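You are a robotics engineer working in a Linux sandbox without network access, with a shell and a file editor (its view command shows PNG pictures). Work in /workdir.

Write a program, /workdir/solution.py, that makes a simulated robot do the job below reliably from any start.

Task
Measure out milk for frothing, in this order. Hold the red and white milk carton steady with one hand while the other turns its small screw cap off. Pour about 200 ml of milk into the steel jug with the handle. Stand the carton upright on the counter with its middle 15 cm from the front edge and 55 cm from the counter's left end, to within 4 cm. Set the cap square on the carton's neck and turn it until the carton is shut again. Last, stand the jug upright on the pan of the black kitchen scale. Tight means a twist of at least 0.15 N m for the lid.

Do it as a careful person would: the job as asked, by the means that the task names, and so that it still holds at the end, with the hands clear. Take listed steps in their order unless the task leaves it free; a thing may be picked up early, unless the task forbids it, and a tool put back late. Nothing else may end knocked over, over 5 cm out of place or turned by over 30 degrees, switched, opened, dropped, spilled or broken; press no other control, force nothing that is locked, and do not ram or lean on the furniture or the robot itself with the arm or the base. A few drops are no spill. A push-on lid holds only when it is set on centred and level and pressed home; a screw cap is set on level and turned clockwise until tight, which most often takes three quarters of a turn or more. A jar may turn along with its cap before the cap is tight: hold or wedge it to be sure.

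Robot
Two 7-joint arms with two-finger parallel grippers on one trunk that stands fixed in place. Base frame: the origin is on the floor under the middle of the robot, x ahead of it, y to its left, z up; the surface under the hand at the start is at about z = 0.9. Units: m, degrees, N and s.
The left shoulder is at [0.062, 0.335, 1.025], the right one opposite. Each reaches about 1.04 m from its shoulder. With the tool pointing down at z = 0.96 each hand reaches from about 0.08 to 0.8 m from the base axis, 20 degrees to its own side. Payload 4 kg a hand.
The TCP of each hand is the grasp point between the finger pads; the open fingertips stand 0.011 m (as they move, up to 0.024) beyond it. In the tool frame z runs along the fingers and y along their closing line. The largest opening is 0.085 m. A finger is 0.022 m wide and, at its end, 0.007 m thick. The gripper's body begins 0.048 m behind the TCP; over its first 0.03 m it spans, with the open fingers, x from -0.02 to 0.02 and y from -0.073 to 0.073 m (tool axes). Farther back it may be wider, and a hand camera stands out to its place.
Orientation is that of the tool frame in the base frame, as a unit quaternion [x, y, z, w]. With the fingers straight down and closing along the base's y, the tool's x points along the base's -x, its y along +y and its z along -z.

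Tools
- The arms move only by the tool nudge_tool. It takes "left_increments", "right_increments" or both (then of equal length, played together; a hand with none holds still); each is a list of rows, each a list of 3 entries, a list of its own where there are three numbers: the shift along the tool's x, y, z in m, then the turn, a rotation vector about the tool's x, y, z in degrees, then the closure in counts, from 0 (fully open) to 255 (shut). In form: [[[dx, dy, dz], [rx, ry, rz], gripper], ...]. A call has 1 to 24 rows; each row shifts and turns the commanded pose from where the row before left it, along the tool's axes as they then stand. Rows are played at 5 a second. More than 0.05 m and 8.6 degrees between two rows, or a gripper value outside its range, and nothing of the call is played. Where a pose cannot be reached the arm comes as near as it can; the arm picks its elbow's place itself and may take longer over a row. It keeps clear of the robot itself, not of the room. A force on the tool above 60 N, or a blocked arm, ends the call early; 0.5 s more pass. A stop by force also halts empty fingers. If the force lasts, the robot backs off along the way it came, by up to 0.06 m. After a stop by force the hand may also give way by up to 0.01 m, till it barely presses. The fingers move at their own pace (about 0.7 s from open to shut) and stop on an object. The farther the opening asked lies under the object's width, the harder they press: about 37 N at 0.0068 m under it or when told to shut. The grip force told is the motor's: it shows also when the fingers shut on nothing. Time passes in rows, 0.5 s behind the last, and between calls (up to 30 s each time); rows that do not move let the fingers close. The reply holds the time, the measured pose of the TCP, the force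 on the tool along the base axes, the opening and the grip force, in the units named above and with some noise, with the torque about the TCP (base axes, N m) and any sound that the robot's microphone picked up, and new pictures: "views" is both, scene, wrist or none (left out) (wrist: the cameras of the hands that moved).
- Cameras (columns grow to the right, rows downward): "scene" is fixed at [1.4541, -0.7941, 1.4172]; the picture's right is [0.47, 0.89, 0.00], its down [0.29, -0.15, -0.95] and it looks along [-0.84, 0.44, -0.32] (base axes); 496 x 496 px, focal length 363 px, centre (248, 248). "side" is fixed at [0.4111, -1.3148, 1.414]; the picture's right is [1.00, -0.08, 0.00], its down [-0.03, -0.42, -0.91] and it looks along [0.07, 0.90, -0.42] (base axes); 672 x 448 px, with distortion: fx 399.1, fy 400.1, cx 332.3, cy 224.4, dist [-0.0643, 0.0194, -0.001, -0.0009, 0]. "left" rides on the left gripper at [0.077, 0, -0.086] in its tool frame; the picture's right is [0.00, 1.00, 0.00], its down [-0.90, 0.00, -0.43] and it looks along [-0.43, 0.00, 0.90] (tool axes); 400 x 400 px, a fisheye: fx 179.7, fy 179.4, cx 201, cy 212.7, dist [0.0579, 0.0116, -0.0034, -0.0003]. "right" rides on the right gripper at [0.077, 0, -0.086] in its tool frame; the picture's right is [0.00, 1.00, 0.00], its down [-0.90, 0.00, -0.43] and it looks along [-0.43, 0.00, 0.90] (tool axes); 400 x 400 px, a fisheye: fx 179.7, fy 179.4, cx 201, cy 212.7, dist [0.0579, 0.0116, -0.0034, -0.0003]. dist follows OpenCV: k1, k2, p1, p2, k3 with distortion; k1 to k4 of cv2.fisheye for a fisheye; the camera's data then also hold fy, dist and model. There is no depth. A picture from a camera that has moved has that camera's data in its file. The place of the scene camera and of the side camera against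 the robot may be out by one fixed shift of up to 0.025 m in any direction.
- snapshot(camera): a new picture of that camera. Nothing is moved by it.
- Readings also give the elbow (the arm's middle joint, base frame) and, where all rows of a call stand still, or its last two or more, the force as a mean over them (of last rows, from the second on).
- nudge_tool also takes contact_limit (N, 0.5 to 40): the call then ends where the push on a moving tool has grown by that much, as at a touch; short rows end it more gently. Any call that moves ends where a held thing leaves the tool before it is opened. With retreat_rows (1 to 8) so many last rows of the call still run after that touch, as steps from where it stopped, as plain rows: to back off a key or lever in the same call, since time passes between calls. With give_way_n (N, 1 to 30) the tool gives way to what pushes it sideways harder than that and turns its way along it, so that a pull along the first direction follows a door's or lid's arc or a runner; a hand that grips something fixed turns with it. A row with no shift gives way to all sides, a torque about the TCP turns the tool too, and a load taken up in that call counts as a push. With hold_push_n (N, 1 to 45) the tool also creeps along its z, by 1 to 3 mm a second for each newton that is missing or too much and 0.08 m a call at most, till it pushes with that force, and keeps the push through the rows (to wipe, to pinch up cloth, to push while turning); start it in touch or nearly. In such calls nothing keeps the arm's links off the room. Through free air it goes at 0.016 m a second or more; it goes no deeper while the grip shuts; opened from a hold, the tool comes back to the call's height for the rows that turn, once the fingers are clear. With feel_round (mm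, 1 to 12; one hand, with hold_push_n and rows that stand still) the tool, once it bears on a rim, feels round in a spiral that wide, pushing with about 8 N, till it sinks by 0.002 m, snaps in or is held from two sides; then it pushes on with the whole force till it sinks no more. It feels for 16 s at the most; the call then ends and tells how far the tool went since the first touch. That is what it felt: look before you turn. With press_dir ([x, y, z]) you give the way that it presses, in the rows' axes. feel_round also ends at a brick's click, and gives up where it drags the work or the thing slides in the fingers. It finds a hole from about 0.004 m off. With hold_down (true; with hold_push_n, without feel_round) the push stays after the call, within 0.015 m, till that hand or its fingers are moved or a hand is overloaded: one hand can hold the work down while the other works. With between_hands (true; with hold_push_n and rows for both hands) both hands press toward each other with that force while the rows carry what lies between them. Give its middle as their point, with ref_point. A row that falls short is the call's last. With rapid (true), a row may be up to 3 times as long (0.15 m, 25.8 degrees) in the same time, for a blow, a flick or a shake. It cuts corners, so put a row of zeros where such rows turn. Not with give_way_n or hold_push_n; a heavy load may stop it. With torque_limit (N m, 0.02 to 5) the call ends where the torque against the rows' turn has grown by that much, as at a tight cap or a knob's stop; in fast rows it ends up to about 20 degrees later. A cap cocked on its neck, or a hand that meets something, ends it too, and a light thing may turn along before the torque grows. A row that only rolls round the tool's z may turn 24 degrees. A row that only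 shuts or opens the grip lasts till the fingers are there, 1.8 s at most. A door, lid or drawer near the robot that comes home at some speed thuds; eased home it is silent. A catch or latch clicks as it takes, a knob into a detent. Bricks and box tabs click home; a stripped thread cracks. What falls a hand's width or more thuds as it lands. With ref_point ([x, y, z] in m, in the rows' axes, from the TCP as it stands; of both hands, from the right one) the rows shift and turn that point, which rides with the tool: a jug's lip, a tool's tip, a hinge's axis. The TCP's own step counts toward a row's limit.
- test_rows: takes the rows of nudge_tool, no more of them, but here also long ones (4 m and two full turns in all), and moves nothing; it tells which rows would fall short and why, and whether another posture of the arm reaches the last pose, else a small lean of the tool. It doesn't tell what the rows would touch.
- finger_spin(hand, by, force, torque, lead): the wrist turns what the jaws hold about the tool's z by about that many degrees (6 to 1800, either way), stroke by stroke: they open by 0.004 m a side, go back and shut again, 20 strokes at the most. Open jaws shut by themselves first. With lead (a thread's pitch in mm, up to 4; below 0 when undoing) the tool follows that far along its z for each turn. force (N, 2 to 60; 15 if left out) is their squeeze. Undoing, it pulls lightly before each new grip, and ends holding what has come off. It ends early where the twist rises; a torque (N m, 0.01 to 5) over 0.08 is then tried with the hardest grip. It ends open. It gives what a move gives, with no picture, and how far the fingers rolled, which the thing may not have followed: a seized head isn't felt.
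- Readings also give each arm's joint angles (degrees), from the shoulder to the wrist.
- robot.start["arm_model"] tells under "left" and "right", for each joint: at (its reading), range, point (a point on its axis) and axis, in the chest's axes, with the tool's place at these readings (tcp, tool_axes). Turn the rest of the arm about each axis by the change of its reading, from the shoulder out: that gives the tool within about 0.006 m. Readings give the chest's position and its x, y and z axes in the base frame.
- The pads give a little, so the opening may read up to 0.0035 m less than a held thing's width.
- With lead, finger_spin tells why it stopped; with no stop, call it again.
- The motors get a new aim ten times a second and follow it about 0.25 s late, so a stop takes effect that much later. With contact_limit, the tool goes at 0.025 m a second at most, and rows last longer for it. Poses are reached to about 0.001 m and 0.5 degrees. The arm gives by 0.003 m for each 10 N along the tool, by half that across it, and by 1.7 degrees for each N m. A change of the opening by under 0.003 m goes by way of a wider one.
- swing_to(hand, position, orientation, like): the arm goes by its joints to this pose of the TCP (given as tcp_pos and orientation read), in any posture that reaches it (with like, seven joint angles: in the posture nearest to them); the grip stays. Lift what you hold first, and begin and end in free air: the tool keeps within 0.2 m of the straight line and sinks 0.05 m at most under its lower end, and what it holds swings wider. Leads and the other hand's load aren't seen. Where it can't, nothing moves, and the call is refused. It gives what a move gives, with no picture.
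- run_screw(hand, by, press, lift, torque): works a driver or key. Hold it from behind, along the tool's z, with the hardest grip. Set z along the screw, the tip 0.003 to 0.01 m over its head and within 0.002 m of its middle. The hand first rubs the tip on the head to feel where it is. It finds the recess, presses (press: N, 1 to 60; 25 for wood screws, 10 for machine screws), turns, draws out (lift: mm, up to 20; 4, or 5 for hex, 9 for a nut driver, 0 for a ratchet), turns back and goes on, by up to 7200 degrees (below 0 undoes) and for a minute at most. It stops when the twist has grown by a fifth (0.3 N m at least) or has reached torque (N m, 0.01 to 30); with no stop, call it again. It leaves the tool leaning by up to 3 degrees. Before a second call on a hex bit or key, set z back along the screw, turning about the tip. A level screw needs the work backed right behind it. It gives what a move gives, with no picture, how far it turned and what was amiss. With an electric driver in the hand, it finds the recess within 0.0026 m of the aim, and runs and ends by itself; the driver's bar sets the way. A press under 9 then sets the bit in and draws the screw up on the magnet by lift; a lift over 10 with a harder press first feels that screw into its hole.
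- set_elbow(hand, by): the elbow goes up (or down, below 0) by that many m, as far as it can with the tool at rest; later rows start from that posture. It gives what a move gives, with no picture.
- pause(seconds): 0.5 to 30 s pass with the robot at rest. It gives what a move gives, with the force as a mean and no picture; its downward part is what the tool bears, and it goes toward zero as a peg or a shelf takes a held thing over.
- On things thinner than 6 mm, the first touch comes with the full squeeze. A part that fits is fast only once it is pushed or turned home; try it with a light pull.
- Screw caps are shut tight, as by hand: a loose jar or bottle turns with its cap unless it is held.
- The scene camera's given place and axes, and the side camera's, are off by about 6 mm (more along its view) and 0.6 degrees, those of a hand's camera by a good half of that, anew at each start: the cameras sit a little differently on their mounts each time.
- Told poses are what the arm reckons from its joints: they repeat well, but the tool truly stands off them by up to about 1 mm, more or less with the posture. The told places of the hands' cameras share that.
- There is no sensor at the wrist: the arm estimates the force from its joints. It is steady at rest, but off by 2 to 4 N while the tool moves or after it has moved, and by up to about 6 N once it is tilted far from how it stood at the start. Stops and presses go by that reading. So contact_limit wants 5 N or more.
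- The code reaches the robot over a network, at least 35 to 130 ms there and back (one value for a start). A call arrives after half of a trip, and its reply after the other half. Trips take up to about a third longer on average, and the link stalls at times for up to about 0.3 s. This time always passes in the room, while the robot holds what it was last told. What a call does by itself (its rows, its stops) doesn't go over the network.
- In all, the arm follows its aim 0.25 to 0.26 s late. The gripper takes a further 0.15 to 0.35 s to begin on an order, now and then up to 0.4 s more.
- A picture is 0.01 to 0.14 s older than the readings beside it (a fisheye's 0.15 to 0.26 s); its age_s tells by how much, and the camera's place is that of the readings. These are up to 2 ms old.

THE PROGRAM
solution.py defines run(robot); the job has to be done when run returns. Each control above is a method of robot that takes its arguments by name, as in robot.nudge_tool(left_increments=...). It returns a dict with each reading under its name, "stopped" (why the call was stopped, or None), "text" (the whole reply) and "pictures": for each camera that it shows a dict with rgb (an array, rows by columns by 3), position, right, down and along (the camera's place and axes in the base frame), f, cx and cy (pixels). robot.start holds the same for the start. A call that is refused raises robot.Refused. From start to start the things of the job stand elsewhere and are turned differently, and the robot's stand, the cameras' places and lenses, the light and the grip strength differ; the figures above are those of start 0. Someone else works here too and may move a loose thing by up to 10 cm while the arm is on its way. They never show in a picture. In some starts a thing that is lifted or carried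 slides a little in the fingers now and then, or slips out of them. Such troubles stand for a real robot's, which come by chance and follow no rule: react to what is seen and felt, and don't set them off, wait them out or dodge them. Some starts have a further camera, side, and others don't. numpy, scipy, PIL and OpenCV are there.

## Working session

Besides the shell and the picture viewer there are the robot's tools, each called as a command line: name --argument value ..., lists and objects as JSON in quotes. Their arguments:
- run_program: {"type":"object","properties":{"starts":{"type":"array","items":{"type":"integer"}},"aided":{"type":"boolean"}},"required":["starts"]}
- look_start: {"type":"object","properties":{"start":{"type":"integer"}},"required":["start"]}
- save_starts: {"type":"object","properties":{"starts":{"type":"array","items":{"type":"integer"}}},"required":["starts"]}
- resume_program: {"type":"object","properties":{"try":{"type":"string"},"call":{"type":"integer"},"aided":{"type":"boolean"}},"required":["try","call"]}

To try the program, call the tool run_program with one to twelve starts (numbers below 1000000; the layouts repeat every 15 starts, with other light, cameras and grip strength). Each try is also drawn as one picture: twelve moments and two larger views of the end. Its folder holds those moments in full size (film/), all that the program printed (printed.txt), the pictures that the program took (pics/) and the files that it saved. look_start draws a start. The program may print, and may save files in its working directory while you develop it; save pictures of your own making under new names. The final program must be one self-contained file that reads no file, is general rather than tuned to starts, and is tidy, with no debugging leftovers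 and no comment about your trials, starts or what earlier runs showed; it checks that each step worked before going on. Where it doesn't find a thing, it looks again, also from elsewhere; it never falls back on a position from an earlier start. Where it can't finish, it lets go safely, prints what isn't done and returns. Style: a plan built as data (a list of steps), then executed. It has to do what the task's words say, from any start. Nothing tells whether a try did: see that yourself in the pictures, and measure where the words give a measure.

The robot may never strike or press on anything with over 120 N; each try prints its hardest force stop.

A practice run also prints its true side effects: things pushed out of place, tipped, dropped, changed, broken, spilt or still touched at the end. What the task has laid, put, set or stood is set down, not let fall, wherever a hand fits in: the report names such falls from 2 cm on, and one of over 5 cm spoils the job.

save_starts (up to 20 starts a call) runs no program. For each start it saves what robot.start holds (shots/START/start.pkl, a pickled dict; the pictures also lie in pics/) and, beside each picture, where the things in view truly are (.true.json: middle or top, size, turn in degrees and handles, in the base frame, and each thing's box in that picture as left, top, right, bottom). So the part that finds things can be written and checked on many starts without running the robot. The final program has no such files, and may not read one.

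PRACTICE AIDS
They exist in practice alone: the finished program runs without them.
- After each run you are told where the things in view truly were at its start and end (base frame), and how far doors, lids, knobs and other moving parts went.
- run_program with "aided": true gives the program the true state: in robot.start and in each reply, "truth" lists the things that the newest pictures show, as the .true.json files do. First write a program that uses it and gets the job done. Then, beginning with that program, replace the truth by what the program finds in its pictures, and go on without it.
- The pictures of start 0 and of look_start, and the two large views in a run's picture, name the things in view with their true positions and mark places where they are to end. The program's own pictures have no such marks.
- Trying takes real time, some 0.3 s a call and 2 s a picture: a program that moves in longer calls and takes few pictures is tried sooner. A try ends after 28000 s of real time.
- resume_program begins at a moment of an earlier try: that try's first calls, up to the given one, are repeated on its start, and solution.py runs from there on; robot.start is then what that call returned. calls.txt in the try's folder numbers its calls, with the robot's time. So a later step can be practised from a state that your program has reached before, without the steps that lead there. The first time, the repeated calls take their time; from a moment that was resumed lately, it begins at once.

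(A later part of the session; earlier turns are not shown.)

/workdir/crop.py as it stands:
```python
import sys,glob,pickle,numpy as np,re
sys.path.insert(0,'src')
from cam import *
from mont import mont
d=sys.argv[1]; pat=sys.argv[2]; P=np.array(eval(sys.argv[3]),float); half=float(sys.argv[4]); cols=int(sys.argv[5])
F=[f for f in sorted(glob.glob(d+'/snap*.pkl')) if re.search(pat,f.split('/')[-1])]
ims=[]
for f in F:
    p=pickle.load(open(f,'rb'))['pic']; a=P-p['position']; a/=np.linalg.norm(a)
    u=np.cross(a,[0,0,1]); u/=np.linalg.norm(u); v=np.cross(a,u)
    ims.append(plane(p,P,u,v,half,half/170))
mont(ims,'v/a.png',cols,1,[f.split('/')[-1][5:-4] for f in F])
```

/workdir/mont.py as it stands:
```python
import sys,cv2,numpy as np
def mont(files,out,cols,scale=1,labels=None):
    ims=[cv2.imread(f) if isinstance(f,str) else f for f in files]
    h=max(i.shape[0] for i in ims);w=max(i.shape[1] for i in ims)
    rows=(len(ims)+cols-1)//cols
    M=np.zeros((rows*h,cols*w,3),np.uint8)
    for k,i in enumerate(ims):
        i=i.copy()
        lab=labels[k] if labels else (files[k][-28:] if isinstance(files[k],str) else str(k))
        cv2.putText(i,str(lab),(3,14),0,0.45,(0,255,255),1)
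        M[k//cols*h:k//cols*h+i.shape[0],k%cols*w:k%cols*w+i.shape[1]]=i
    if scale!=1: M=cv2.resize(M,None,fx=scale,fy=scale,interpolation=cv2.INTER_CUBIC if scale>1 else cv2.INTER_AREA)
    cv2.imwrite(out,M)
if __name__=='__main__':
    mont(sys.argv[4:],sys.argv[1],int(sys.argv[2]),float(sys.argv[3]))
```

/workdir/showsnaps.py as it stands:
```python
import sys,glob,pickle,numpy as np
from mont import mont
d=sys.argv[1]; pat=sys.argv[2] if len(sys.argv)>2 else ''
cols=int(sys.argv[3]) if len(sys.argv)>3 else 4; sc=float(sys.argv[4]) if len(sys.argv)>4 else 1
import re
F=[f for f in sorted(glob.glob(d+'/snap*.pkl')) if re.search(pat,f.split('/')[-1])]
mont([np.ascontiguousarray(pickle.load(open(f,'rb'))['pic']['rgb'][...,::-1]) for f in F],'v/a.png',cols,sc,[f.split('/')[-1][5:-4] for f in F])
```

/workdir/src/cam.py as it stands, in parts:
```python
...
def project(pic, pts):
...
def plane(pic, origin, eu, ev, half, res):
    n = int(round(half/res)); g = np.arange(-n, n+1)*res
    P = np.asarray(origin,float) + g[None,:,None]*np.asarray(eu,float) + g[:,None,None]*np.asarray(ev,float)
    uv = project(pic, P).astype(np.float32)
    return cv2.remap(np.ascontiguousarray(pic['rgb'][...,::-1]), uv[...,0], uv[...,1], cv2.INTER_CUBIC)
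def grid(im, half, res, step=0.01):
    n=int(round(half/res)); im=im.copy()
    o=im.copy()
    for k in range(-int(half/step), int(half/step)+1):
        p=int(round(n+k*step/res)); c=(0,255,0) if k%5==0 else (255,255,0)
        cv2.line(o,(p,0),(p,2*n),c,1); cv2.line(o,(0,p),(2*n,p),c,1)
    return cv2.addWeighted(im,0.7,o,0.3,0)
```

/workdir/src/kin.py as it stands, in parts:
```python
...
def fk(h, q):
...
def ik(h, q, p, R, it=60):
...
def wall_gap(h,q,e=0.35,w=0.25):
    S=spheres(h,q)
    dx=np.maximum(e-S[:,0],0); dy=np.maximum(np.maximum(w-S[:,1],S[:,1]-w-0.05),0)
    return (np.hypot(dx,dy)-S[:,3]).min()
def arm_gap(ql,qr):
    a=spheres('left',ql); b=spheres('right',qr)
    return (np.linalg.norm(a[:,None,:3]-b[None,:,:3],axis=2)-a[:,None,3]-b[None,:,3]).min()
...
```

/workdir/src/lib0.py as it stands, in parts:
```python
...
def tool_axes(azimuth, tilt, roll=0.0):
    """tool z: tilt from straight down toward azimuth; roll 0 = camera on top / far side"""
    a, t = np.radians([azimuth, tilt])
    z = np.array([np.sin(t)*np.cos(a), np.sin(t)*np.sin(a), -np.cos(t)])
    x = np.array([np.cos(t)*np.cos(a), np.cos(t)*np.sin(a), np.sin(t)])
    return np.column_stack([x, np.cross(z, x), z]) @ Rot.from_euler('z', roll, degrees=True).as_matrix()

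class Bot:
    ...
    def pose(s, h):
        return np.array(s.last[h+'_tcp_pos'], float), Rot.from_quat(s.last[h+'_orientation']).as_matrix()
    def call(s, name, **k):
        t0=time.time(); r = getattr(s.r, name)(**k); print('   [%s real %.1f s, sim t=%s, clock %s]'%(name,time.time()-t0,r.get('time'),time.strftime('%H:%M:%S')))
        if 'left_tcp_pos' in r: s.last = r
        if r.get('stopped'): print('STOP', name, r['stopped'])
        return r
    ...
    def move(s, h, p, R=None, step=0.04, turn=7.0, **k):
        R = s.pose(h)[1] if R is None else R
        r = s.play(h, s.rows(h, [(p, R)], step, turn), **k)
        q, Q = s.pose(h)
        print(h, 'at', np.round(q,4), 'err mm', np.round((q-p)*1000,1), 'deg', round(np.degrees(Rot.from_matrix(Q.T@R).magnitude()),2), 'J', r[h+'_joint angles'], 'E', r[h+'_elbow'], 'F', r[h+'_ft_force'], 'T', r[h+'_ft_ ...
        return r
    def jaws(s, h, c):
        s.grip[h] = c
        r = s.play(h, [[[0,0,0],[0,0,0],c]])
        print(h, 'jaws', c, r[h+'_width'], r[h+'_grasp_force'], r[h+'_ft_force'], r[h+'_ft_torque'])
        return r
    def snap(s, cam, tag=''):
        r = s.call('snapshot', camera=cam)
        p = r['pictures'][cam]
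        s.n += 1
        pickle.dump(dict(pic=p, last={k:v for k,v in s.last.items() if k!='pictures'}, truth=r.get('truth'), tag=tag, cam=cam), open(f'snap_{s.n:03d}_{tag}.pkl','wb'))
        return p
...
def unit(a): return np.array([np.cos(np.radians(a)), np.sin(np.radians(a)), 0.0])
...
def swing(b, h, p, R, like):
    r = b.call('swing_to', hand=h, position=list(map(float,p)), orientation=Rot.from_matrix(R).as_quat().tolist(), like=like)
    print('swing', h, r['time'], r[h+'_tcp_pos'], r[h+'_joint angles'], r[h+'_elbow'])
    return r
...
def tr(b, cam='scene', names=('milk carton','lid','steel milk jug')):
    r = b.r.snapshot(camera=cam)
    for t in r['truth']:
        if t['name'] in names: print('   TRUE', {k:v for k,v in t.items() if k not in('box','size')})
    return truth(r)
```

resume_program --try "008_start9" --call 123 --aided true

```text
start 9: the program ran to its end; ended at 218 s after 24 calls; force stops 0; side effects: milk is still touched; milk/cap is still touched; picture: runs/009_start9/film.png
truly, at the start (base frame, m): milk carton middle [0.496, -0.271, 1.016], turned -2.0 degrees; steel milk jug middle [0.453, -0.008, 0.955], turned -24.0 degrees; counter front strip top [0.48, -0.3, 0.9], turned -90.0 degrees; kitchen scale pan top [0.768, 0.26, 0.918], turned -90.0 degrees; lid middle [0.496, -0.271, 1.131], turned -2.0 degrees; cup lid middle [0.67, 0.08, 0.906], turned -75.0 degrees
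truly, at the end (base frame, m): milk carton middle [0.5, -0.199, 1.017], turned -45.0 degrees; steel milk jug middle [0.535, 0.032, 0.955], turned 40.0 degrees; counter front strip top [0.48, -0.3, 0.9], turned -90.0 degrees; kitchen scale pan top [0.768, 0.26, 0.918], turned -90.0 degrees; lid middle [0.499, -0.2, 1.134], turned -57.0 degrees; paper cup middle [0.68, -0.16, 0.959], turned -100.0 degrees; left tray key middle [0.705, -0.314, 0.942], slid to -0.0 (shut 0.0, open 0.002); paper cup middle [0.695, -0.045, 0.959], turned -80.0 degrees; middle tray key middle [0.705, -0.358, 0.942], slid to -0.0 (shut 0.0, open 0.002); ice key middle [0.752, -0.314, 0.955], slid to -0.0 (shut 0.0, open 0.002); right tray key middle [0.705, -0.402, 0.942], slid to -0.0 (shut 0.0, open 0.002); cold water key middle [0.752, -0.358, 0.955], slid to -0.0 (shut 0.0, open 0.002); plastic cup middle [0.805, -0.15, 0.959], turned -90.0 degrees; pump switch middle [0.704, -0.446, 0.948], turned to 90.0 degrees (shut 0.0, open 90.0); hot tap key middle [0.752, -0.402, 0.955], slid to -0.0 (shut 0.0, open 0.002); cup lid middle [0.67, 0.08, 0.906], turned -75.0 degrees
truly, parts that move: left tray key slides from 0 (shut) to 2 (open) mm: -0 at the start, -0 to -0 on the way, -0 at the end; kitchen scale tare button slides from 0 (shut) to 2 (open) mm: -0 at the start, -0 to -0 on the way, -0 at the end; middle tray key slides from 0 (shut) to 2 (open) mm: -0 at the start, -0 to -0 on the way, -0 at the end; ice key slides from 0 (shut) to 2 (open) mm: -0 at the start, -0 to -0 on the way, -0 at the end; cold water key slides from 0 (shut) to 2 (open) mm: -0 at the start, -0 to -0 on the way, -0 at the end; right tray key slides from 0 (shut) to 2 (open) mm: -0 at the start, -0 to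 -0 on the way, -0 at the end; pump switch turns from 0 (shut) to 90 (open) degrees: 90 at the start, 90 to 90 on the way, 90 at the end; hot tap key slides from 0 (shut) to 2 (open) mm: -0 at the start, -0 to -0 on the way, -0 at the end
les': [[0.582, 0.071, 0.97]]}
   TRUE {'name': 'lid', 'centre': [0.62, -0.04, 1.184], 'yaw': -165.0, 'tilt': 25, 'foot_top_z': [1.171, 1.197]}
right at [ 0.6161 -0.0463  1.1   ] err mm [-0.3 -0.5  0.5] deg 0.26 J [8.5, 31.8, -19.0, 60.4, -6.9, 70.4, 42.9] E [0.2779, -0.3029, 1.3839] F [1.4, -0.5, -0.9] T [0.09, 0.06, 0.06] w 0.0269 40.7
right at [ 0.461  -0.04    1.0587] err mm [ 0.  -0.5 -0.8] deg 0.21 J [19.0, 10.0, -15.9, 99.0, -2.7, 46.6, 12.5] E [0.1301, -0.3119, 1.4391] F [1.0, 0.3, 0.6] T [-0.09, 0.08, 0.11] w 0.0269 40.6
right at [ 0.4717 -0.0302  1.0777] err mm [ 0.6 -0.8  0.1] deg 0.09 J [26.9, 24.7, -14.2, 70.1, 5.5, 81.0, 4.8] E [0.2179, -0.2561, 1.408] F [-1.0, -0.1, -1.1] T [0.12, -0.26, -0.03] w 0.0269 40.8
right at [ 0.5002 -0.0498  1.1999] err mm [ 0.2  0.2 -0.1] deg 0.27 J [24.0, 24.7, -13.8, 48.0, 4.0, 98.2, 9.9] E [0.222, -0.264, 1.408] F [-1.2, 0.1, -0.3] T [0.08, -0.22, 0.1] w 0.0269 40.7
right at [ 0.5001 -0.1996  1.2009] err mm [0.1 0.4 0.9] deg 0.36 J [6.4, 23.3, -19.8, 49.7, 8.5, 107.8, 67.9] E [0.2239, -0.3169, 1.4119] F [0.3, 1.3, -1.0] T [-0.15, 0.02, 0.11] w 0.0269 40.7
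right at [ 0.4999 -0.1983  1.1996] err mm [-0.1  1.7 -0.4] deg 0.25 J [-0.9, 25.6, -35.8, 49.3, 15.5, 108.8, 143.4] E [0.2381, -0.3389, 1.406] F [1.0, -1.8, -0.6] T [0.35, 0.06, 0.09] w 0.0269 40.2
right at [ 0.4995 -0.199   1.1609] err mm [ 0.2 -0.2  0. ] deg 0.11 J [-3.5, 24.2, -36.1, 59.0, 14.2, 100.7, 143.1] E [0.2281, -0.347, 1.4101] F [-0.8, -1.1, -0.5] T [0.22, -0.19, 0.0] w 0.0269 40.9
STOP nudge_tool stopped in row 8 (right hand): the force on the tool changed by as much as was asked; the commanded pose now lies on the row's line, as far along as the tool got
right at [ 0.499  -0.1996  1.1512] err mm [-0.3 -0.8  4.3] deg 0.26 J [-3.9, 24.1, -36.1, 60.9, 14.2, 99.1, 143.0] E [0.227, -0.3479, 1.4099] F [0.2, -0.1, -0.3] T [-0.08, -0.03, 0.08] w 0.0269 40.4
right joints allow a turn about the tool's z of: [340.0, -60.0] | stopped in row 8 (right hand): the force on the tool changed by as much as was asked; the commanded pose now lies on the row's line, as far along as the tool got
   TRUE {'name': 'milk carton', 'centre': [0.5, -0.199, 1.017], 'yaw': -45.0, 'tilt': 0, 'foot_top_z': [0.9, 1.133]}
   TRUE {'name': 'steel milk jug', 'centre': [0.535, 0.032, 0.955], 'yaw': 40.0, 'tilt': 0, 'foot_top_z': [0.9, 1.01], 'handles': [[0.582, 0.071, 0.97]]}
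   TRUE {'name': 'lid', 'centre': [0.499, -0.2, 1.134], 'yaw': -57.0, 'tilt': 1, 'foot_top_z': [1.129, 1.14]}
```

```bash
cd /workdir; python3 crop.py runs/009_start9 'q82|back|level' '[0.52,0.02,1.0]' 0.06 5; cp v/a.png v/b.png; python3 showsnaps.py runs/009_start9 'level|neck|over' 5 1; python3 mont.py v/a.png 1 1 v/b.png v/a.png
```

```text
(no output)
```

View /workdir/v/a.png

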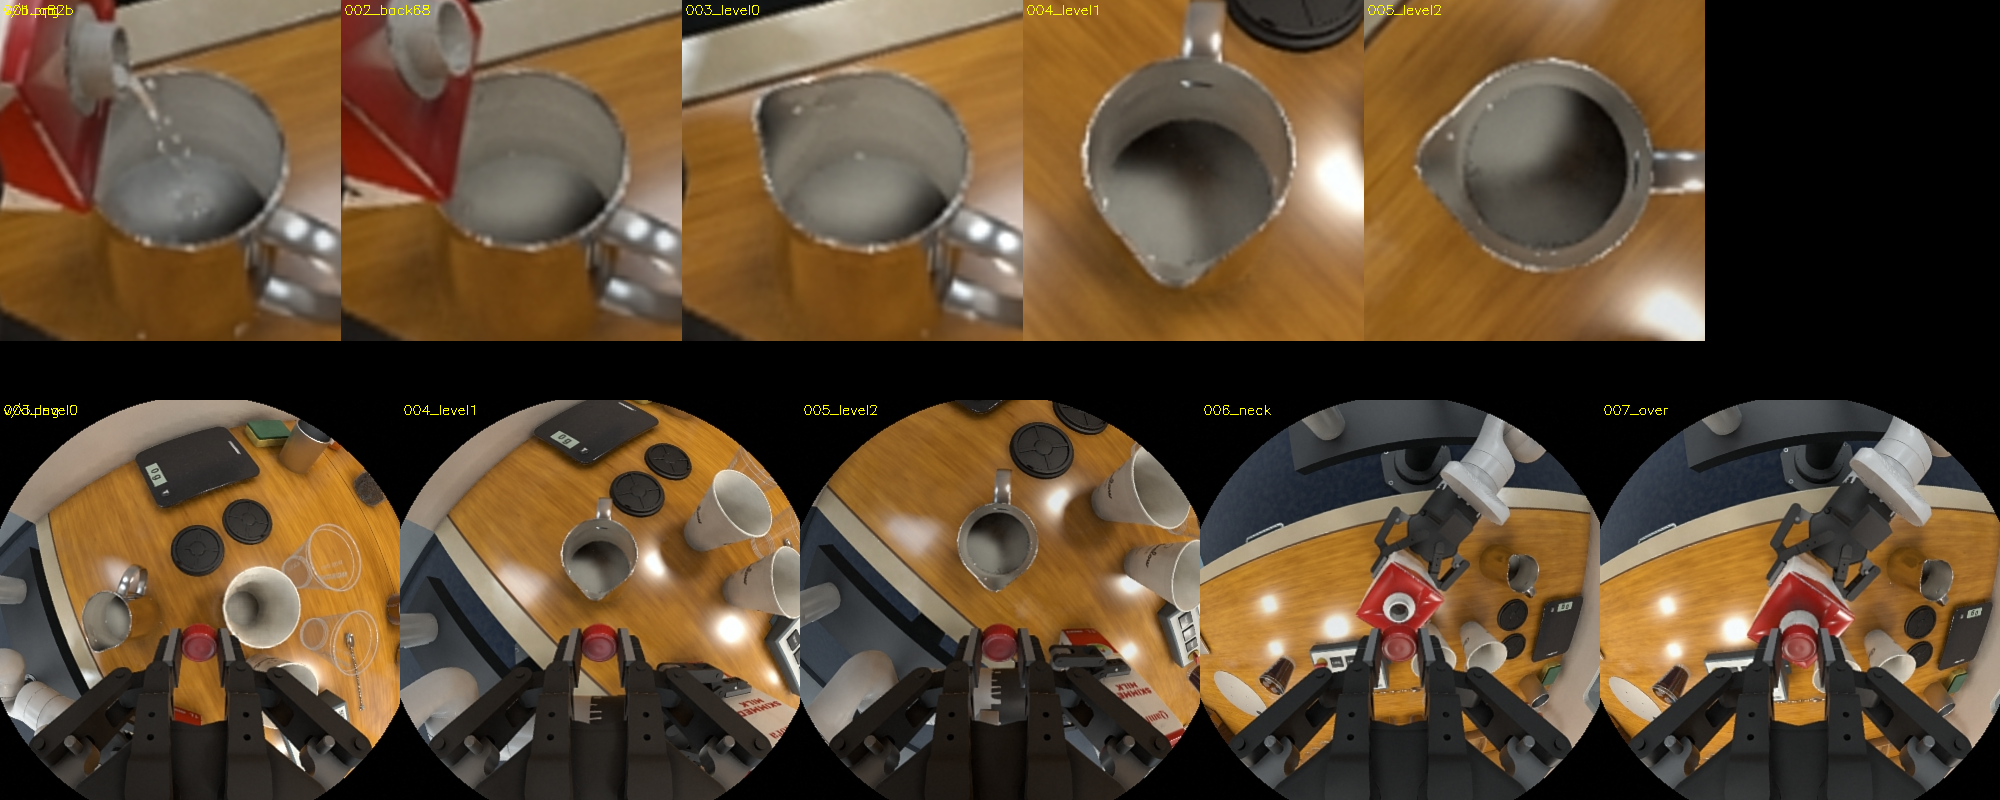

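```bash
cd /workdir; python3 - <<'E'
s=open('src/lib0.py').read()
s=s.replace("""        r = getattr(s.r, name)(**k)
""","""        t0=time.time(); r = getattr(s.r, name)(**k); print('   [%s real %.1f s, sim t=%s, clock %s]'%(name,time.time()-t0,r.get('time'),time.strftime('%H:%M:%S')))
""")
s=s.replace("""        r = s.r.snapshot(camera=cam)
        p =""","""        r = s.call('snapshot', camera=cam)
        p =""")
open('src/lib0.py','w').write(s)
E
cat > src/e7.py <<'E'
def run(robot):
    b = Bot(robot); b.grip['left']=255; b.grip['right']=255
    J=np.array([0.52,0.0195,0]); G=np.array([0.5,-0.2,0]); S=np.array([0.768,0.26,0])
    r=b.call('finger_spin', hand='right', by=540, force=30, lead=3, torque=0.25); print(r['text']); tr(b,'right')
    b.grip['right']=125
    p,R=b.pose('right')
    b.move('right', p+[0,0,0.05], step=0.02); b.snap('right','closed')
    b.jaws('left',0); b.jaws('right',0)
    b.move('left', b.pose('left')[0]-0.11*unit(-45))
    b.move('left', b.pose('left')[0]+[-0.02,0.02,0.1])
    swing(b, 'left', [0.2,0.12,1.22], tool_axes(-55,0), [56,-7,0,81,0,106,0])
    b.move('right', G+[0,0,1.22], tool_axes(90,0), turn=8)
    R=tool_axes(40,58); P=J+[0,0,0.997]
    b.move('right', J-0.08*unit(40)+[0,0,1.2], tool_axes(40,30))
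    b.move('right', P-0.1*R[:,2]+[0,0,0.02], R); b.snap('right','j_ready')
    b.move('right', P-0.07*R[:,2], R)
    r=b.move('right', P, R, step=0.01, contact_limit=8); b.snap('right','j_in')
    b.jaws('right',255)
    b.move('right', P+[0,0,0.035], step=0.01); b.snap('right','j_up'); tr(b)
    b.move('right', [0.6,0.2,1.032], step=0.02)
    b.move('right', S+[0,0,1.032], step=0.02); b.snap('right','j_over')
    r=b.move('right', S+[0,0,1.012], step=0.003, contact_limit=6)
    b.jaws('right',0); 
    b.move('right', b.pose('right')[0]-0.08*R[:,2], step=0.02); b.snap('right','j_done'); tr(b)
    b.move('right', [0.60,0.2,1.05], tool_axes(25,50)); b.snap('right','display')
E
cat src/lib0.py src/e7.py > solution.py; tail -1 runs/009_start9/calls.txt; ls -la --time-style=full-iso runs/009_start9 runs/009_start9/pics | tail -40 | cut -c30-
```

```text
147 218.1 s snapshot
96 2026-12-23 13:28:42.648563535 +0000 .
96 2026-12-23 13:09:11.840520743 +0000 ..
18 1970-01-01 00:00:00.000000000 +0000 calls.txt
96 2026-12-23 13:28:42.632563534 +0000 film
52 1970-01-01 00:00:00.000000000 +0000 film.png
96 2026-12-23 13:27:42.628301261 +0000 pics
09 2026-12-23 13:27:42.632561341 +0000 printed.txt
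45 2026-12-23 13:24:56.040683770 +0000 snap_001_q82b.pkl
09 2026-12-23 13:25:45.011449791 +0000 snap_002_back68.pkl
75 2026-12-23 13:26:43.798987657 +0000 snap_003_level0.pkl
61 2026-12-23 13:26:51.101424642 +0000 snap_004_level1.pkl
57 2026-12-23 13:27:00.410143697 +0000 snap_005_level2.pkl
55 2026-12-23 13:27:28.436892147 +0000 snap_006_neck.pkl
51 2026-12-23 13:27:33.297524557 +0000 snap_007_over.pkl
50 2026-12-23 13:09:11.845749399 +0000 solution.py



96 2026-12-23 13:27:42.628301261 +0000 .
96 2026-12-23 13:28:42.648563535 +0000 ..
96 1970-01-01 00:00:00.000000000 +0000 149_scene.json
93 1970-01-01 00:00:00.000000000 +0000 149_scene.png
76 1970-01-01 00:00:00.000000000 +0000 151_right.json
12 1970-01-01 00:00:00.000000000 +0000 151_right.png
76 1970-01-01 00:00:00.000000000 +0000 153_right.json
26 1970-01-01 00:00:00.000000000 +0000 153_right.png
97 1970-01-01 00:00:00.000000000 +0000 160_scene.json
05 1970-01-01 00:00:00.000000000 +0000 160_scene.png
77 1970-01-01 00:00:00.000000000 +0000 162_right.json
21 1970-01-01 00:00:00.000000000 +0000 162_right.png
77 1970-01-01 00:00:00.000000000 +0000 164_right.json
19 1970-01-01 00:00:00.000000000 +0000 164_right.png
79 1970-01-01 00:00:00.000000000 +0000 166_right.json
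85 1970-01-01 00:00:00.000000000 +0000 166_right.png
74 1970-01-01 00:00:00.000000000 +0000 171_right.json
60 1970-01-01 00:00:00.000000000 +0000 171_right.png
73 1970-01-01 00:00:00.000000000 +0000 173_right.json
11 1970-01-01 00:00:00.000000000 +0000 173_right.png
78 1970-01-01 00:00:00.000000000 +0000 175_right.json
50 1970-01-01 00:00:00.000000000 +0000 175_right.png
```

```bash
cd /workdir; cat > t4.py <<'E'
import sys,pickle,glob; sys.path.insert(0,'src')
from cam import *; from mont import mont
from scipy.optimize import minimize
from scipy.ndimage import map_coordinates, gaussian_filter
L=lambda r,n: pickle.load(open(glob.glob(f'runs/{r}/snap*_{n}.pkl')[0],'rb'))['pic']
def samp(p,P,img):
    uv=project(p,P); return np.stack([map_coordinates(img[...,c],[uv[...,1],uv[...,0]],order=1) for c in range(3)],-1)
def circ(c,r,z,a): return np.stack([c[0]+r*np.cos(a),c[1]+r*np.sin(a),z+0*a],-1)
ims=[]
for run,n in [('009_start9','level0'),('009_start9','level1'),('009_start9','level2'),('005_start9','j_staged'),('008_start9','a67')]:
    p=L(run,n); print(n,p['position'])
    ims.append(grid(plane(p,[0.52,0.0195,1.01],[1,0,0],[0,-1,0],0.05,0.00025),0.05,0.00025))
for run,n in [('009_start9','level0'),('009_start9','level1'),('009_start9','level2')]:
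    p=L(run,n)
    ims.append(grid(plane(p,[0.52,0.0195,0.95],[1,0,0],[0,-1,0],0.05,0.00025),0.05,0.00025))
for run,n in [('005_start9','j_staged'),('008_start9','a67')]:
    p=L(run,n)
    ims.append(grid(plane(p,[0.52,0.0195,0.902],[1,0,0],[0,-1,0],0.05,0.00025),0.05,0.00025))
mont(ims,'v/a.png',5)
E
python3 t4.py
```

```text
level0 [ 0.631  -0.0163  1.2114]
level1 [ 0.4842 -0.0169  1.1698]
level2 [0.5211 0.0188 1.1703]
j_staged [0.5792 0.0688 1.1659]
a67 [ 0.6309 -0.0167  1.2108]
```

View /workdir/v/a.png

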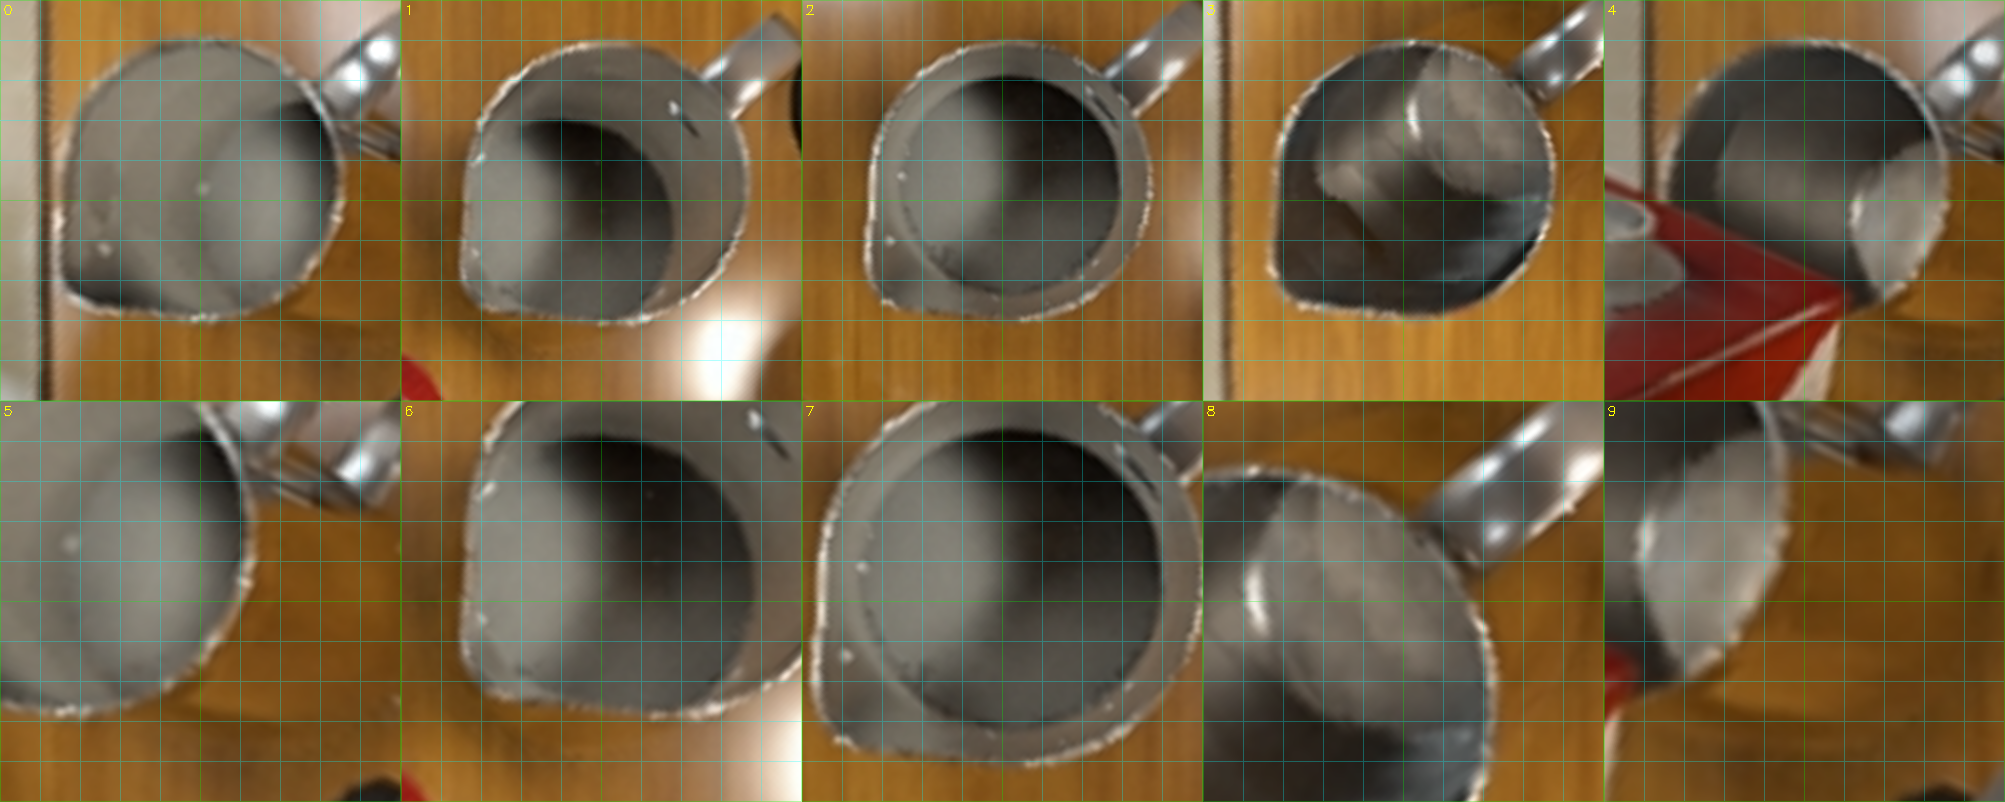

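```bash
cd /workdir; cat > t5.py <<'E'
import sys,glob; sys.path.insert(0,'src')
from kin import *
np.set_printoptions(precision=3,suppress=True,linewidth=150)
qp=np.array([50,-7,-4.8,80.7,-0.7,106,0])
for e,w in [(.35,.35),(.4,.25)]:
  for back,z in [(0.14,1.12),(0.16,1.16)]:
    d=np.array([.707,-.707,0]); C=np.array([e+.14,w-.63,0])
    q,err=ik('left',[62,35,0,125,-15,-75,5],C-back*d+[0,0,z],tool_axes(-45,90)); print(e,w,q,err)
    for s in np.linspace(0,1,9):
        qq=qp+(q-qp)*s; t=fk('left',qq)[0]; print('  ',t,'dist carton %.3f wall %.3f'%(np.hypot(*(t-C)[:2]),wall_gap('left',qq,e,w)))
# right swings from the starts
for tgt,R in [([0.40,-0.33,1.27],tool_axes(0,15)),([0.36,-0.33,1.28],tool_axes(0,10))]:
    q,err=ik('right',[0,0,0,70,0,90,0],np.array(tgt),R); print(q,err)
    lo=9;gap=9
    for s in range(30):
        q0=np.array(pickle.load(open(f'shots/{s}/start.pkl','rb'))['right_joint angles'])
        for u in np.linspace(0,1,10):
            qq=q0+(q-q0)*u; lo=min(lo,fk('right',qq)[0][2]); gap=min(gap,arm_gap(qp,qq))
    print(lo,gap)
E
python3 t5.py
```

```text
0.35 0.35 [ 67.404  25.469  -1.729 129.652 -26.048 -67.667  11.333] 4.933519111397234e-07
   [0.199 0.121 1.221] dist carton 0.495 wall 0.204
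   [0.236 0.022 1.176] dist carton 0.395 wall 0.206
   [ 0.263 -0.066  1.141] dist carton 0.312 wall 0.207
   [ 0.287 -0.139  1.116] dist carton 0.247 wall 0.209
   [ 0.311 -0.192  1.1  ] dist carton 0.200 wall 0.211
   [ 0.336 -0.222  1.092] dist carton 0.164 wall 0.209
   [ 0.362 -0.228  1.091] dist carton 0.139 wall 0.212
   [ 0.382 -0.213  1.1  ] dist carton 0.127 wall 0.216
   [ 0.391 -0.181  1.12 ] dist carton 0.140 wall 0.220
0.35 0.35 [ 68.767  17.684  -1.889 130.168 -29.403 -61.534  15.668] 7.246030954880611e-06
   [0.199 0.121 1.221] dist carton 0.495 wall 0.204
   [0.229 0.026 1.181] dist carton 0.402 wall 0.207
   [ 0.25  -0.06   1.152] dist carton 0.326 wall 0.209
   [ 0.268 -0.131  1.135] dist carton 0.267 wall 0.212
   [ 0.289 -0.182  1.125] dist carton 0.224 wall 0.214
   [ 0.313 -0.212  1.124] dist carton 0.190 wall 0.216
   [ 0.339 -0.218  1.128] dist carton 0.163 wall 0.215
   [ 0.362 -0.201  1.14 ] dist carton 0.150 wall 0.218
   [ 0.377 -0.167  1.16 ] dist carton 0.160 wall 0.222
0.4 0.25 [ 67.4    34.314   0.081 109.169 -27.086 -56.577  15.682] 5.744120541441833e-06
   [0.199 0.121 1.221] dist carton 0.606 wall 0.164
   [0.241 0.016 1.185] dist carton 0.497 wall 0.193
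   [ 0.274 -0.081  1.157] dist carton 0.401 wall 0.197
   [ 0.304 -0.164  1.138] dist carton 0.319 wall 0.201
   [ 0.335 -0.23   1.126] dist carton 0.254 wall 0.206
   [ 0.366 -0.276  1.118] dist carton 0.203 wall 0.211
   [ 0.397 -0.298  1.114] dist carton 0.164 wall 0.217
   [ 0.424 -0.299  1.114] dist carton 0.141 wall 0.220
   [ 0.441 -0.281  1.12 ] dist carton 0.140 wall 0.228
0.4 0.25 [ 68.609  28.129   0.262 110.574 -29.943 -52.658  19.123] 8.213674648869634e-08
   [0.199 0.121 1.221] dist carton 0.606 wall 0.164
   [0.235 0.019 1.188] dist carton 0.503 wall 0.195
   [ 0.263 -0.075  1.165] dist carton 0.412 wall 0.198
   [ 0.289 -0.157  1.152] dist carton 0.336 wall 0.204
   [ 0.316 -0.221  1.146] dist carton 0.274 wall 0.209
   [ 0.346 -0.265  1.144] dist carton 0.225 wall 0.215
   [ 0.378 -0.287  1.146] dist carton 0.187 wall 0.221
   [ 0.406 -0.287  1.151] dist carton 0.163 wall 0.227
   [ 0.427 -0.267  1.16 ] dist carton 0.160 wall 0.232
[-0.196 -3.924  0.071 70.62  -0.069 98.309  0.254] 3.0053454869690932e-06
1.24353680928509 0.12640313339356785
[ -0.173  -4.752   0.101  68.171  -0.045 106.586   0.263] 1.413289411687006e-07
1.24353680928509 0.12640313339356785
```

```bash
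cd /workdir; cat > src/motion.py <<'E'
import numpy as np
import cv2
from scipy import ndimage, optimize
from scipy.spatial.transform import Rotation


class Unfinished(Exception):
    """A step could not be done."""


def wrap(angle, period=360.0):
    return (angle + period / 2) % period - period / 2


def heading(angle):
    """Level unit vector (x, y) at that many degrees from the base's x."""
    return np.array([np.cos(np.radians(angle)), np.sin(np.radians(angle))])


def pose(xy, z, azimuth, tilt=0.0, roll=0.0):
    """A tool pose. The fingers lean by tilt from straight down toward azimuth; at roll 0 they
    close along a level line and the camera is on the side of the azimuth, or on top."""
    return np.array([xy[0], xy[1], z, azimuth, tilt, roll], float)


def axes(p):
    """The tool's x, y, z of a pose, as columns."""
    return Rotation.from_euler("ZYZ", [p[3], 180.0 - p[4], 180.0 + p[5]], degrees=True).as_matrix()


def shifted(p, offset):
    """The pose moved by an offset given in its own axes."""
    return np.r_[p[:3] + axes(p) @ np.asarray(offset, float), p[3:]]


def raised(p, by):
    return p + [0, 0, by, 0, 0, 0]


def between(a, b, step, turn):
    """Poses from a (left out) to b, at most step metres and turn degrees apart."""
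    change = b - a
    count = max(np.linalg.norm(change[:3]) / step, np.abs(change[3:]).sum() / turn, 1)
    return list(np.linspace(a, b, int(np.ceil(count - 1e-6)) + 1)[1:])


class Kinematics:
    """One arm's geometry, for judging beforehand what it can reach."""

    def __init__(self, model, chest):
        self.zero = np.array(model["at"])
        self.low, self.high = np.array(model["range"]).T
        self.points = np.array(model["point"]) + chest
        self.joint_axes = np.array(model["axis"]) / np.linalg.norm(model["axis"], axis=1)[:, None]
        self.tcp = np.array(model["tcp"]) + chest
        self.tool = Rotation.from_matrix(np.array(model["tool_axes"]).T).as_matrix()

    def forward(self, joints):
        """The TCP, the tool's axes, and a point and the direction of each joint's axis."""
        turns = Rotation.from_rotvec(self.joint_axes * (joints - self.zero)[:, None], degrees=True)
        rot, shift, points, directions = np.eye(3), np.zeros(3), [], []
        for point, axis, turn in zip(self.points, self.joint_axes, turns.as_matrix()):
            points.append(rot @ point + shift)
            directions.append(rot @ axis)
            shift = shift + rot @ (point - turn @ point)
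            rot = rot @ turn
        return rot @ self.tcp + shift, rot @ self.tool, np.array(points), np.array(directions)

    def follow(self, joints, poses):
        """The joint angles after going through the poses, or None if that nears a joint's end."""
        joints = np.array(joints, float)
        for p in poses:
            goal = axes(p)
            for _ in range(25):
                tcp, tool, points, directions = self.forward(joints)
                miss = np.r_[p[:3] - tcp, 0.3 * Rotation.from_matrix(goal @ tool.T).as_rotvec()]
                if np.linalg.norm(miss) < 5e-4:
                    break
                jac = np.vstack([np.cross(directions, tcp - points).T, 0.3 * directions.T])
                change = np.degrees(jac.T @ np.linalg.solve(jac @ jac.T + 1e-4 * np.eye(6), miss))
                joints += change * min(1.0, 15.0 / np.abs(change).max())
                joints = np.clip(joints, self.low + [3, 3, 3, 14, 3, 3, 8], self.high - [3, 3, 3, 3, 3, 3, 8])
            else:
                return None
        return joints


class Hand:
    """One arm with its gripper and camera."""

    def __init__(self, robot, side):
        self.robot, self.side = robot, side
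        self.reply = robot.start
        self.arm = Kinematics(robot.start["arm_model"][side], np.array(robot.start["chest position"]))
        self.closure = 0
        self.aim = None

    def reading(self, name):
        return np.array(self.reply[f"{self.side}_{name}"], float)

    @property
    def place(self):
        return self.reading("tcp_pos")

    @property
    def turn(self):
        return Rotation.from_quat(self.reading("orientation")).as_matrix()

    @property
    def width(self):
        return float(self.reading("width"))

    def swing(self, goal, posture):
        self.reply = self.robot.swing_to(hand=self.side, position=goal[:3].tolist(), like=list(posture),
                                         orientation=Rotation.from_matrix(axes(goal)).as_quat().tolist())
        self.aim = goal
        self.check_arrival()

    def play(self, poses, **options):
        """Go through closely spaced poses. Returns why it stopped early, or None."""
        for first in range(0, len(poses), 24):
            part, rows = poses[first:first + 24], []
            place, turn = self.place, self.turn
            for p in part:
                goal = axes(p)
                rows.append([(turn.T @ (p[:3] - place)).tolist(),
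                             Rotation.from_matrix(turn.T @ goal).as_rotvec(degrees=True).tolist(),
                             int(self.closure)])
                place, turn = p[:3], goal
            self.reply = self.robot.nudge_tool(**{f"{self.side}_increments": rows}, **options)
            self.aim = part[-1]
            if self.reply["stopped"] or self.miss() > 0.004:
                nearest = min(part, key=self.miss)
                self.aim = np.r_[self.place, nearest[3:]]
                return self.reply["stopped"] or "it falls short"
        return None

    def miss(self, p=None):
        """How far the tool is from a pose (its aim by default), 1 degree counting as 1 mm."""
        p = self.aim if p is None else p
        angle = np.degrees(Rotation.from_matrix(self.turn.T @ axes(p)).magnitude())
        return max(np.linalg.norm(self.place - p[:3]), 0.001 * angle)

    def check_arrival(self):
        if self.reply["stopped"] or self.miss() > 0.004:
            raise Unfinished(f"the {self.side} hand did not get to its place: {self.reply['stopped']}")

    def route(self, stops, step, turn):
        return [p for a, b in zip([self.aim, *stops], stops) for p in between(a, b, step, turn)]

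    def go(self, *stops, step=0.04, turn=7.0):
        """Move through free air."""
        stopped = self.play(self.route(stops, step, turn))
        if stopped:
            raise Unfinished(f"the {self.side} hand was held up: {stopped}")

    def feel(self, goal, step=0.01, limit=8.0):
        """Move slowly toward a pose. True if the hand met something on the way."""
        return self.play(self.route([goal], step, 4.0), contact_limit=limit) is not None

    def jaws(self, closure):
        self.closure = closure
        self.reply = self.robot.nudge_tool(**{f"{self.side}_increments": [[[0, 0, 0], [0, 0, 0], closure]]})
        return self.width

    def spin(self, by, **options):
        """Turn what the jaws hold about the upright tool. Returns why it ended."""
        self.reply = self.robot.finger_spin(hand=self.side, by=by, **options)
        joints, y = self.reading("joint angles"), self.turn[:, 1]
        rough = joints[6] + np.degrees(np.arctan2(*(self.place - self.arm.points[1])[1::-1]))
        self.aim = pose(self.place, self.place[2], rough + wrap(np.degrees(np.arctan2(y[0], -y[1])) - rough))
        return self.reply["stopped"] or ""

    def wait(self, seconds):
        self.reply = self.robot.pause(seconds=seconds)
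E
cat > src/dev.py <<'E'


# ---- development only
import pickle, time, sys
class Spy:
    def __init__(s, robot):
        s._r = robot; s.start = robot.start; s.Refused = robot.Refused; s.n = 0; s.last = robot.start; s.t0 = time.time(); s.tag=''
    def __getattr__(s, name):
        f = getattr(s._r, name)
        def call(**k):
            t0 = time.time(); r = f(**k); dt = time.time() - t0
            if name == 'snapshot':
                s.n += 1; cam = k['camera']
                tag = s.tag or sys._getframe(2).f_code.co_name; s.tag = ''
                pickle.dump(dict(pic=r['pictures'][cam], last={a: b for a, b in s.last.items() if a not in ('pictures','arm_model')}, truth=r.get('truth'), cam=cam, taken=r.get('taken')), open(f'snap_{s.n:03d}_{tag}.pkl', 'wb'))
                tt = {t['name']: (t['centre'], t['yaw'], t['tilt']) for t in r.get('truth') or [] if t['name'] in ('milk carton', 'lid', 'steel milk jug')}
                print(f'  . snap {s.n} {tag} ({dt:.0f}s)', tt or '')
            elif 'time' in r:
                s.last = r
                h = k.get('hand') or ('left' if 'left_increments' in k or name == 'pause' else 'right')
                ex = ' | '.join(l for l in r['text'].split('\n') if not l.startswith(('left_', 'right_', 'chest', 'time')) and 'joints allow' not in l)
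                print(f"  . {r['time']:.1f} {name[:5]} {h[0]} ({dt:.0f}s) P{r[h+'_tcp_pos']} J{[round(a) for a in r[h+'_joint angles']]} F{r[h+'_ft_force']} w{r[h+'_width']} g{r[h+'_grasp_force']} {ex[:200]}")
            return r
        return call
E
cat > src/a1.py <<'E'

CAM = np.array([0.077, 0, -0.086])
POUR = False
def eye(xy, z, az, tilt=0): return shifted(pose(xy, z, az, tilt), -CAM)
def run(robot):
    robot = Spy(robot)
    L, R = Hand(robot, 'left'), Hand(robot, 'right')
    T = {t['name']: t for t in robot.start['truth']}
    def snap(tag, cam='right'):
        robot.tag = tag
        r = robot.snapshot(camera=cam); T.update({t['name']: t for t in r['truth']})
    def carton(): return np.array(T['milk carton']['centre'][:2]), T['milk carton']['yaw']
    def jug():
        y = T['steel milk jug']['yaw']; return np.array(T['steel milk jug']['centre'][:2]) - 0.0195*heading(y), y
    s = T['counter front strip']['top']; e, w = s[0]-0.13, s[1]+0.65
    PARK = pose([0.2,0.12],1.22,-55); PJ=[50,-7,-5,81,0,106,0]
    L.swing(PARK, PJ)
    R.swing(eye([0.45,-0.33],1.37,0,15), [0,-4,0,70,0,98,0]); snap('surveyA')
    R.go(eye([0.46,0.0],1.37,25,22)); snap('surveyB')
    C = np.array([e+0.14, w-0.63]); G = np.array([e+0.15, w-0.55]); J = np.array([0.525, w-0.32]); HF=52
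    c, cy = carton()
    R.go(eye(c,1.33,0,10), eye(c,1.27,0)); snap('top0')
    for a in (-80, 80):
        c, cy = carton(); R.go(eye(c,1.27,a)); snap(f'top{a}')
    c, cy = carton(); a = cy % 90
    R.go(pose(c,1.17,a)); snap('c_above')
    c2, cy2 = carton()
    if np.linalg.norm(c2-c) > 0.003: print('MOVED carton', c, c2); c=c2; a=cy2%90; R.go(pose(c,1.17,a))
    print('touch', R.feel(pose(c,1.098,a), 0.02, 10), R.jaws(255))
    R.go(pose(c,1.106,a)); R.go(pose(C,1.106,45), step=0.02, turn=6); snap('c_carried')
    R.feel(pose(C,1.094,45), 0.004); R.jaws(0)
    R.go(pose(C,1.19,45))
    # jug
    for attempt in range(4):
        j, hy = jug()
        az = np.degrees(np.arctan2(j[1]+0.335, j[0]-0.062))
        if attempt == 0: R.go(eye(j,1.31,az,22))
        R.go(eye(j,1.21,az,15)); snap('j_top')
        j, hy = jug()
        if np.linalg.norm(j-J) < 0.012 and abs(wrap(hy-HF)) < 10: break
        best = None; t0=time.process_time()
        for tilt in (0, 20, 35):
            for share in (1, 0.5, 0):
                cands = [(a, t) for d in (0, 14, -14, 25, -25) for a in [hy+d+180*k for k in range(-2,3)] for t in (wrap(HF-hy),) if -140 < a < 200]
                for a, t in sorted(cands, key=lambda c: abs(c[0]+share*c[1]/2-az)+2*abs(wrap(c[0]-hy,180))):
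                    pick = pose(j,0.992,a,tilt); put = pose(J,0.992,a+share*t,tilt)
                    if tilt and abs(a-az) > 75: continue
                    if R.arm.follow(R.reading('joint angles'), R.route([shifted(pick,[0,0,-0.06]), pick, put, shifted(put,[0,0,-0.06])], 0.1, 30)) is not None:
                        best = pick, put; break
                if best: break
            if best: break
        print('plan', best, time.process_time()-t0)
        pick, put = best
        R.go(raised(shifted(pick,[0,0,-0.06]),0.02), shifted(pick,[0,0,-0.06])); snap('j_above')
        j2, hy2 = jug()
        if np.linalg.norm(j2-j) > 0.003: print('MOVED jug', j, j2); R.go(raised(R.aim,0.04)); continue
        print('touch', R.feel(pick, 0.02, 10), R.jaws(255))
        R.go(raised(pick,0.008)); R.go(raised(put,0.008), step=0.025, turn=7); snap('j_carried')
        R.feel(raised(put,-0.004), 0.004, 6); R.jaws(0)
        R.go(shifted(put,[0,0,-0.06]))
    j, hy = jug()
    AZ=-25; tip=heading(AZ+90)
    WATCH = eye(j+0.115*heading(AZ)+0.015*tip, 1.21, 65, 25)
    R.go(raised(R.aim,0.08), eye(C,1.33,45,10), eye(C,1.27,0)); snap('top_staged')
    c, cy = carton()
    HOLD = pose(c,1.02,-45+wrap(cy+45,90),90)
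    L.swing(raised(shifted(HOLD,[0,0,-0.15]),0.12), [67,28,-1,120,-26,-62,12])
    L.go(shifted(HOLD,[0,0,-0.09]))
    print('touch', L.feel(HOLD, 0.02, 10), L.jaws(255)); snap('top_held')
    c = np.array(T['lid']['centre'][:2])
    R.closure=125; R.go(pose(c,1.184,0), pose(c,1.147,0), step=0.02)
    print('cap', R.jaws(255)); snap('capgrip')
    for k in range(3):
        if 'come off' in R.spin(-540, force=30, lead=-3): break
    R.closure=255
    off = R.aim.copy(); held = L.place
    R.go(raised(off,0.04), step=0.01); snap('capoff')
    R.go(eye(c,1.28,0)); snap('top_open')
    def at(theta, back, z): return shifted(pose(j-back*tip, z, AZ, 90, -theta), [-0.113,0,0])
    R.go(eye(c+[0.03,0.05],1.34,30,20), raised(WATCH,0.12))
    L.go(raised(HOLD,0.012), step=0.01)
    L.go(at(0,0.14,1.145), step=0.025, turn=4); snap('carried','left')
    L.go(at(25,0.06,1.14), at(45,0.028,1.10), at(58,0.022,1.077), step=0.015, turn=4)
    R.go(WATCH); snap('watch58')
    if POUR:
        L.go(at(66,0.02,1.066), step=0.01, turn=3)
        L.go(at(74,0.02,1.059), at(81,0.02,1.055), step=0.01, turn=1.0); snap('pour')
        for k in range(6):
            L.go(at(81.25+0.25*k,0.02,1.055)); snap('pour')
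        L.go(at(66,0.018,1.066), step=0.01, turn=5); snap('poured')
        L.go(at(58,0.022,1.077), step=0.01, turn=4); snap('poured58')
    R.go(raised(WATCH,0.12))
    L.go(at(45,0.028,1.10), at(25,0.06,1.14), at(0,0.14,1.145), step=0.02, turn=5)
    L.go(pose(G,1.032,-45,90), step=0.025, turn=4)
    L.feel(pose(G,1.017,-45,90), 0.004)
    L.jaws(0); L.go(pose(G,1.02,-45,90)); L.jaws(255)
    if POUR:
        R.go(eye(j-0.05*heading(45),1.19,45,25)); snap('levelA')
        R.go(eye(j,1.19,45,10)); snap('levelB'); R.go(raised(R.aim,0.12))
    R.go(eye(G,1.33,30,10), eye(G,1.28,0)); snap('top_goal')
    g, _ = carton()
    R.go(pose(g,1.19,60), pose(g,1.16,60), step=0.03); snap('cap_over')
    print('touch', R.feel(pose(g,1.146,60), 0.002, 6)); snap('cap_on')
    for k in range(2):
        if R.spin(540, force=30, lead=3, torque=0.25): break
    R.closure=125
    R.go(raised(R.aim,0.04), step=0.02); R.closure=0
    R.go(eye(g,1.27,0)); snap('top_shut')
    L.jaws(0); L.go(shifted(L.aim,[0,0,-0.1])); L.go(raised(shifted(L.aim,[0,0,-0.04]),0.12)); L.swing(PARK, PJ)
    az=40
    R.go(eye(G+[0,0.08],1.33,az,20), eye(j,1.30,az,25), eye(j,1.21,az,15)); snap('j_top2')
    j, hy = jug(); S=np.array(T['kitchen scale pan']['top'][:2])
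    pick = pose(j,0.997,az,58)
    R.go(raised(shifted(pick,[0,0,-0.08]),0.06), shifted(pick,[0,0,-0.07])); snap('j_ready')
    print('touch', R.feel(pick, 0.015, 8), R.jaws(255))
    R.go(raised(pick,0.03), step=0.01); snap('j_up')
    R.go(pose([S[0]-0.17,S[1]-0.04],1.027,az,58), step=0.015); snap('scale')
    R.go(pose(S,1.027,az,58), step=0.015); snap('j_over')
    R.feel(pose(S,1.011,az,58), 0.003, 6); R.jaws(0)
    R.go(shifted(R.aim,[0,0,-0.09]), step=0.02); snap('j_done')
    R.go(eye(S+[-0.16,-0.03],1.15,15,45)); snap('display')
    print('real', time.time()-robot.t0)
E
python3 - <<'E'
import sys; sys.path.insert(0,'/workdir/src')
import motion, kin, numpy as np
for a in [(30,20,0),(-45,90,-70),(170,0,0)]:
    print(np.abs(motion.axes(motion.pose([0,0],0,*a))-kin.tool_axes(*a)).max())
E
cat src/motion.py src/dev.py src/a1.py > solution.py
```

```text
3.3306690738754696e-16
4.718447854656915e-16
1.2246467991473535e-16
```

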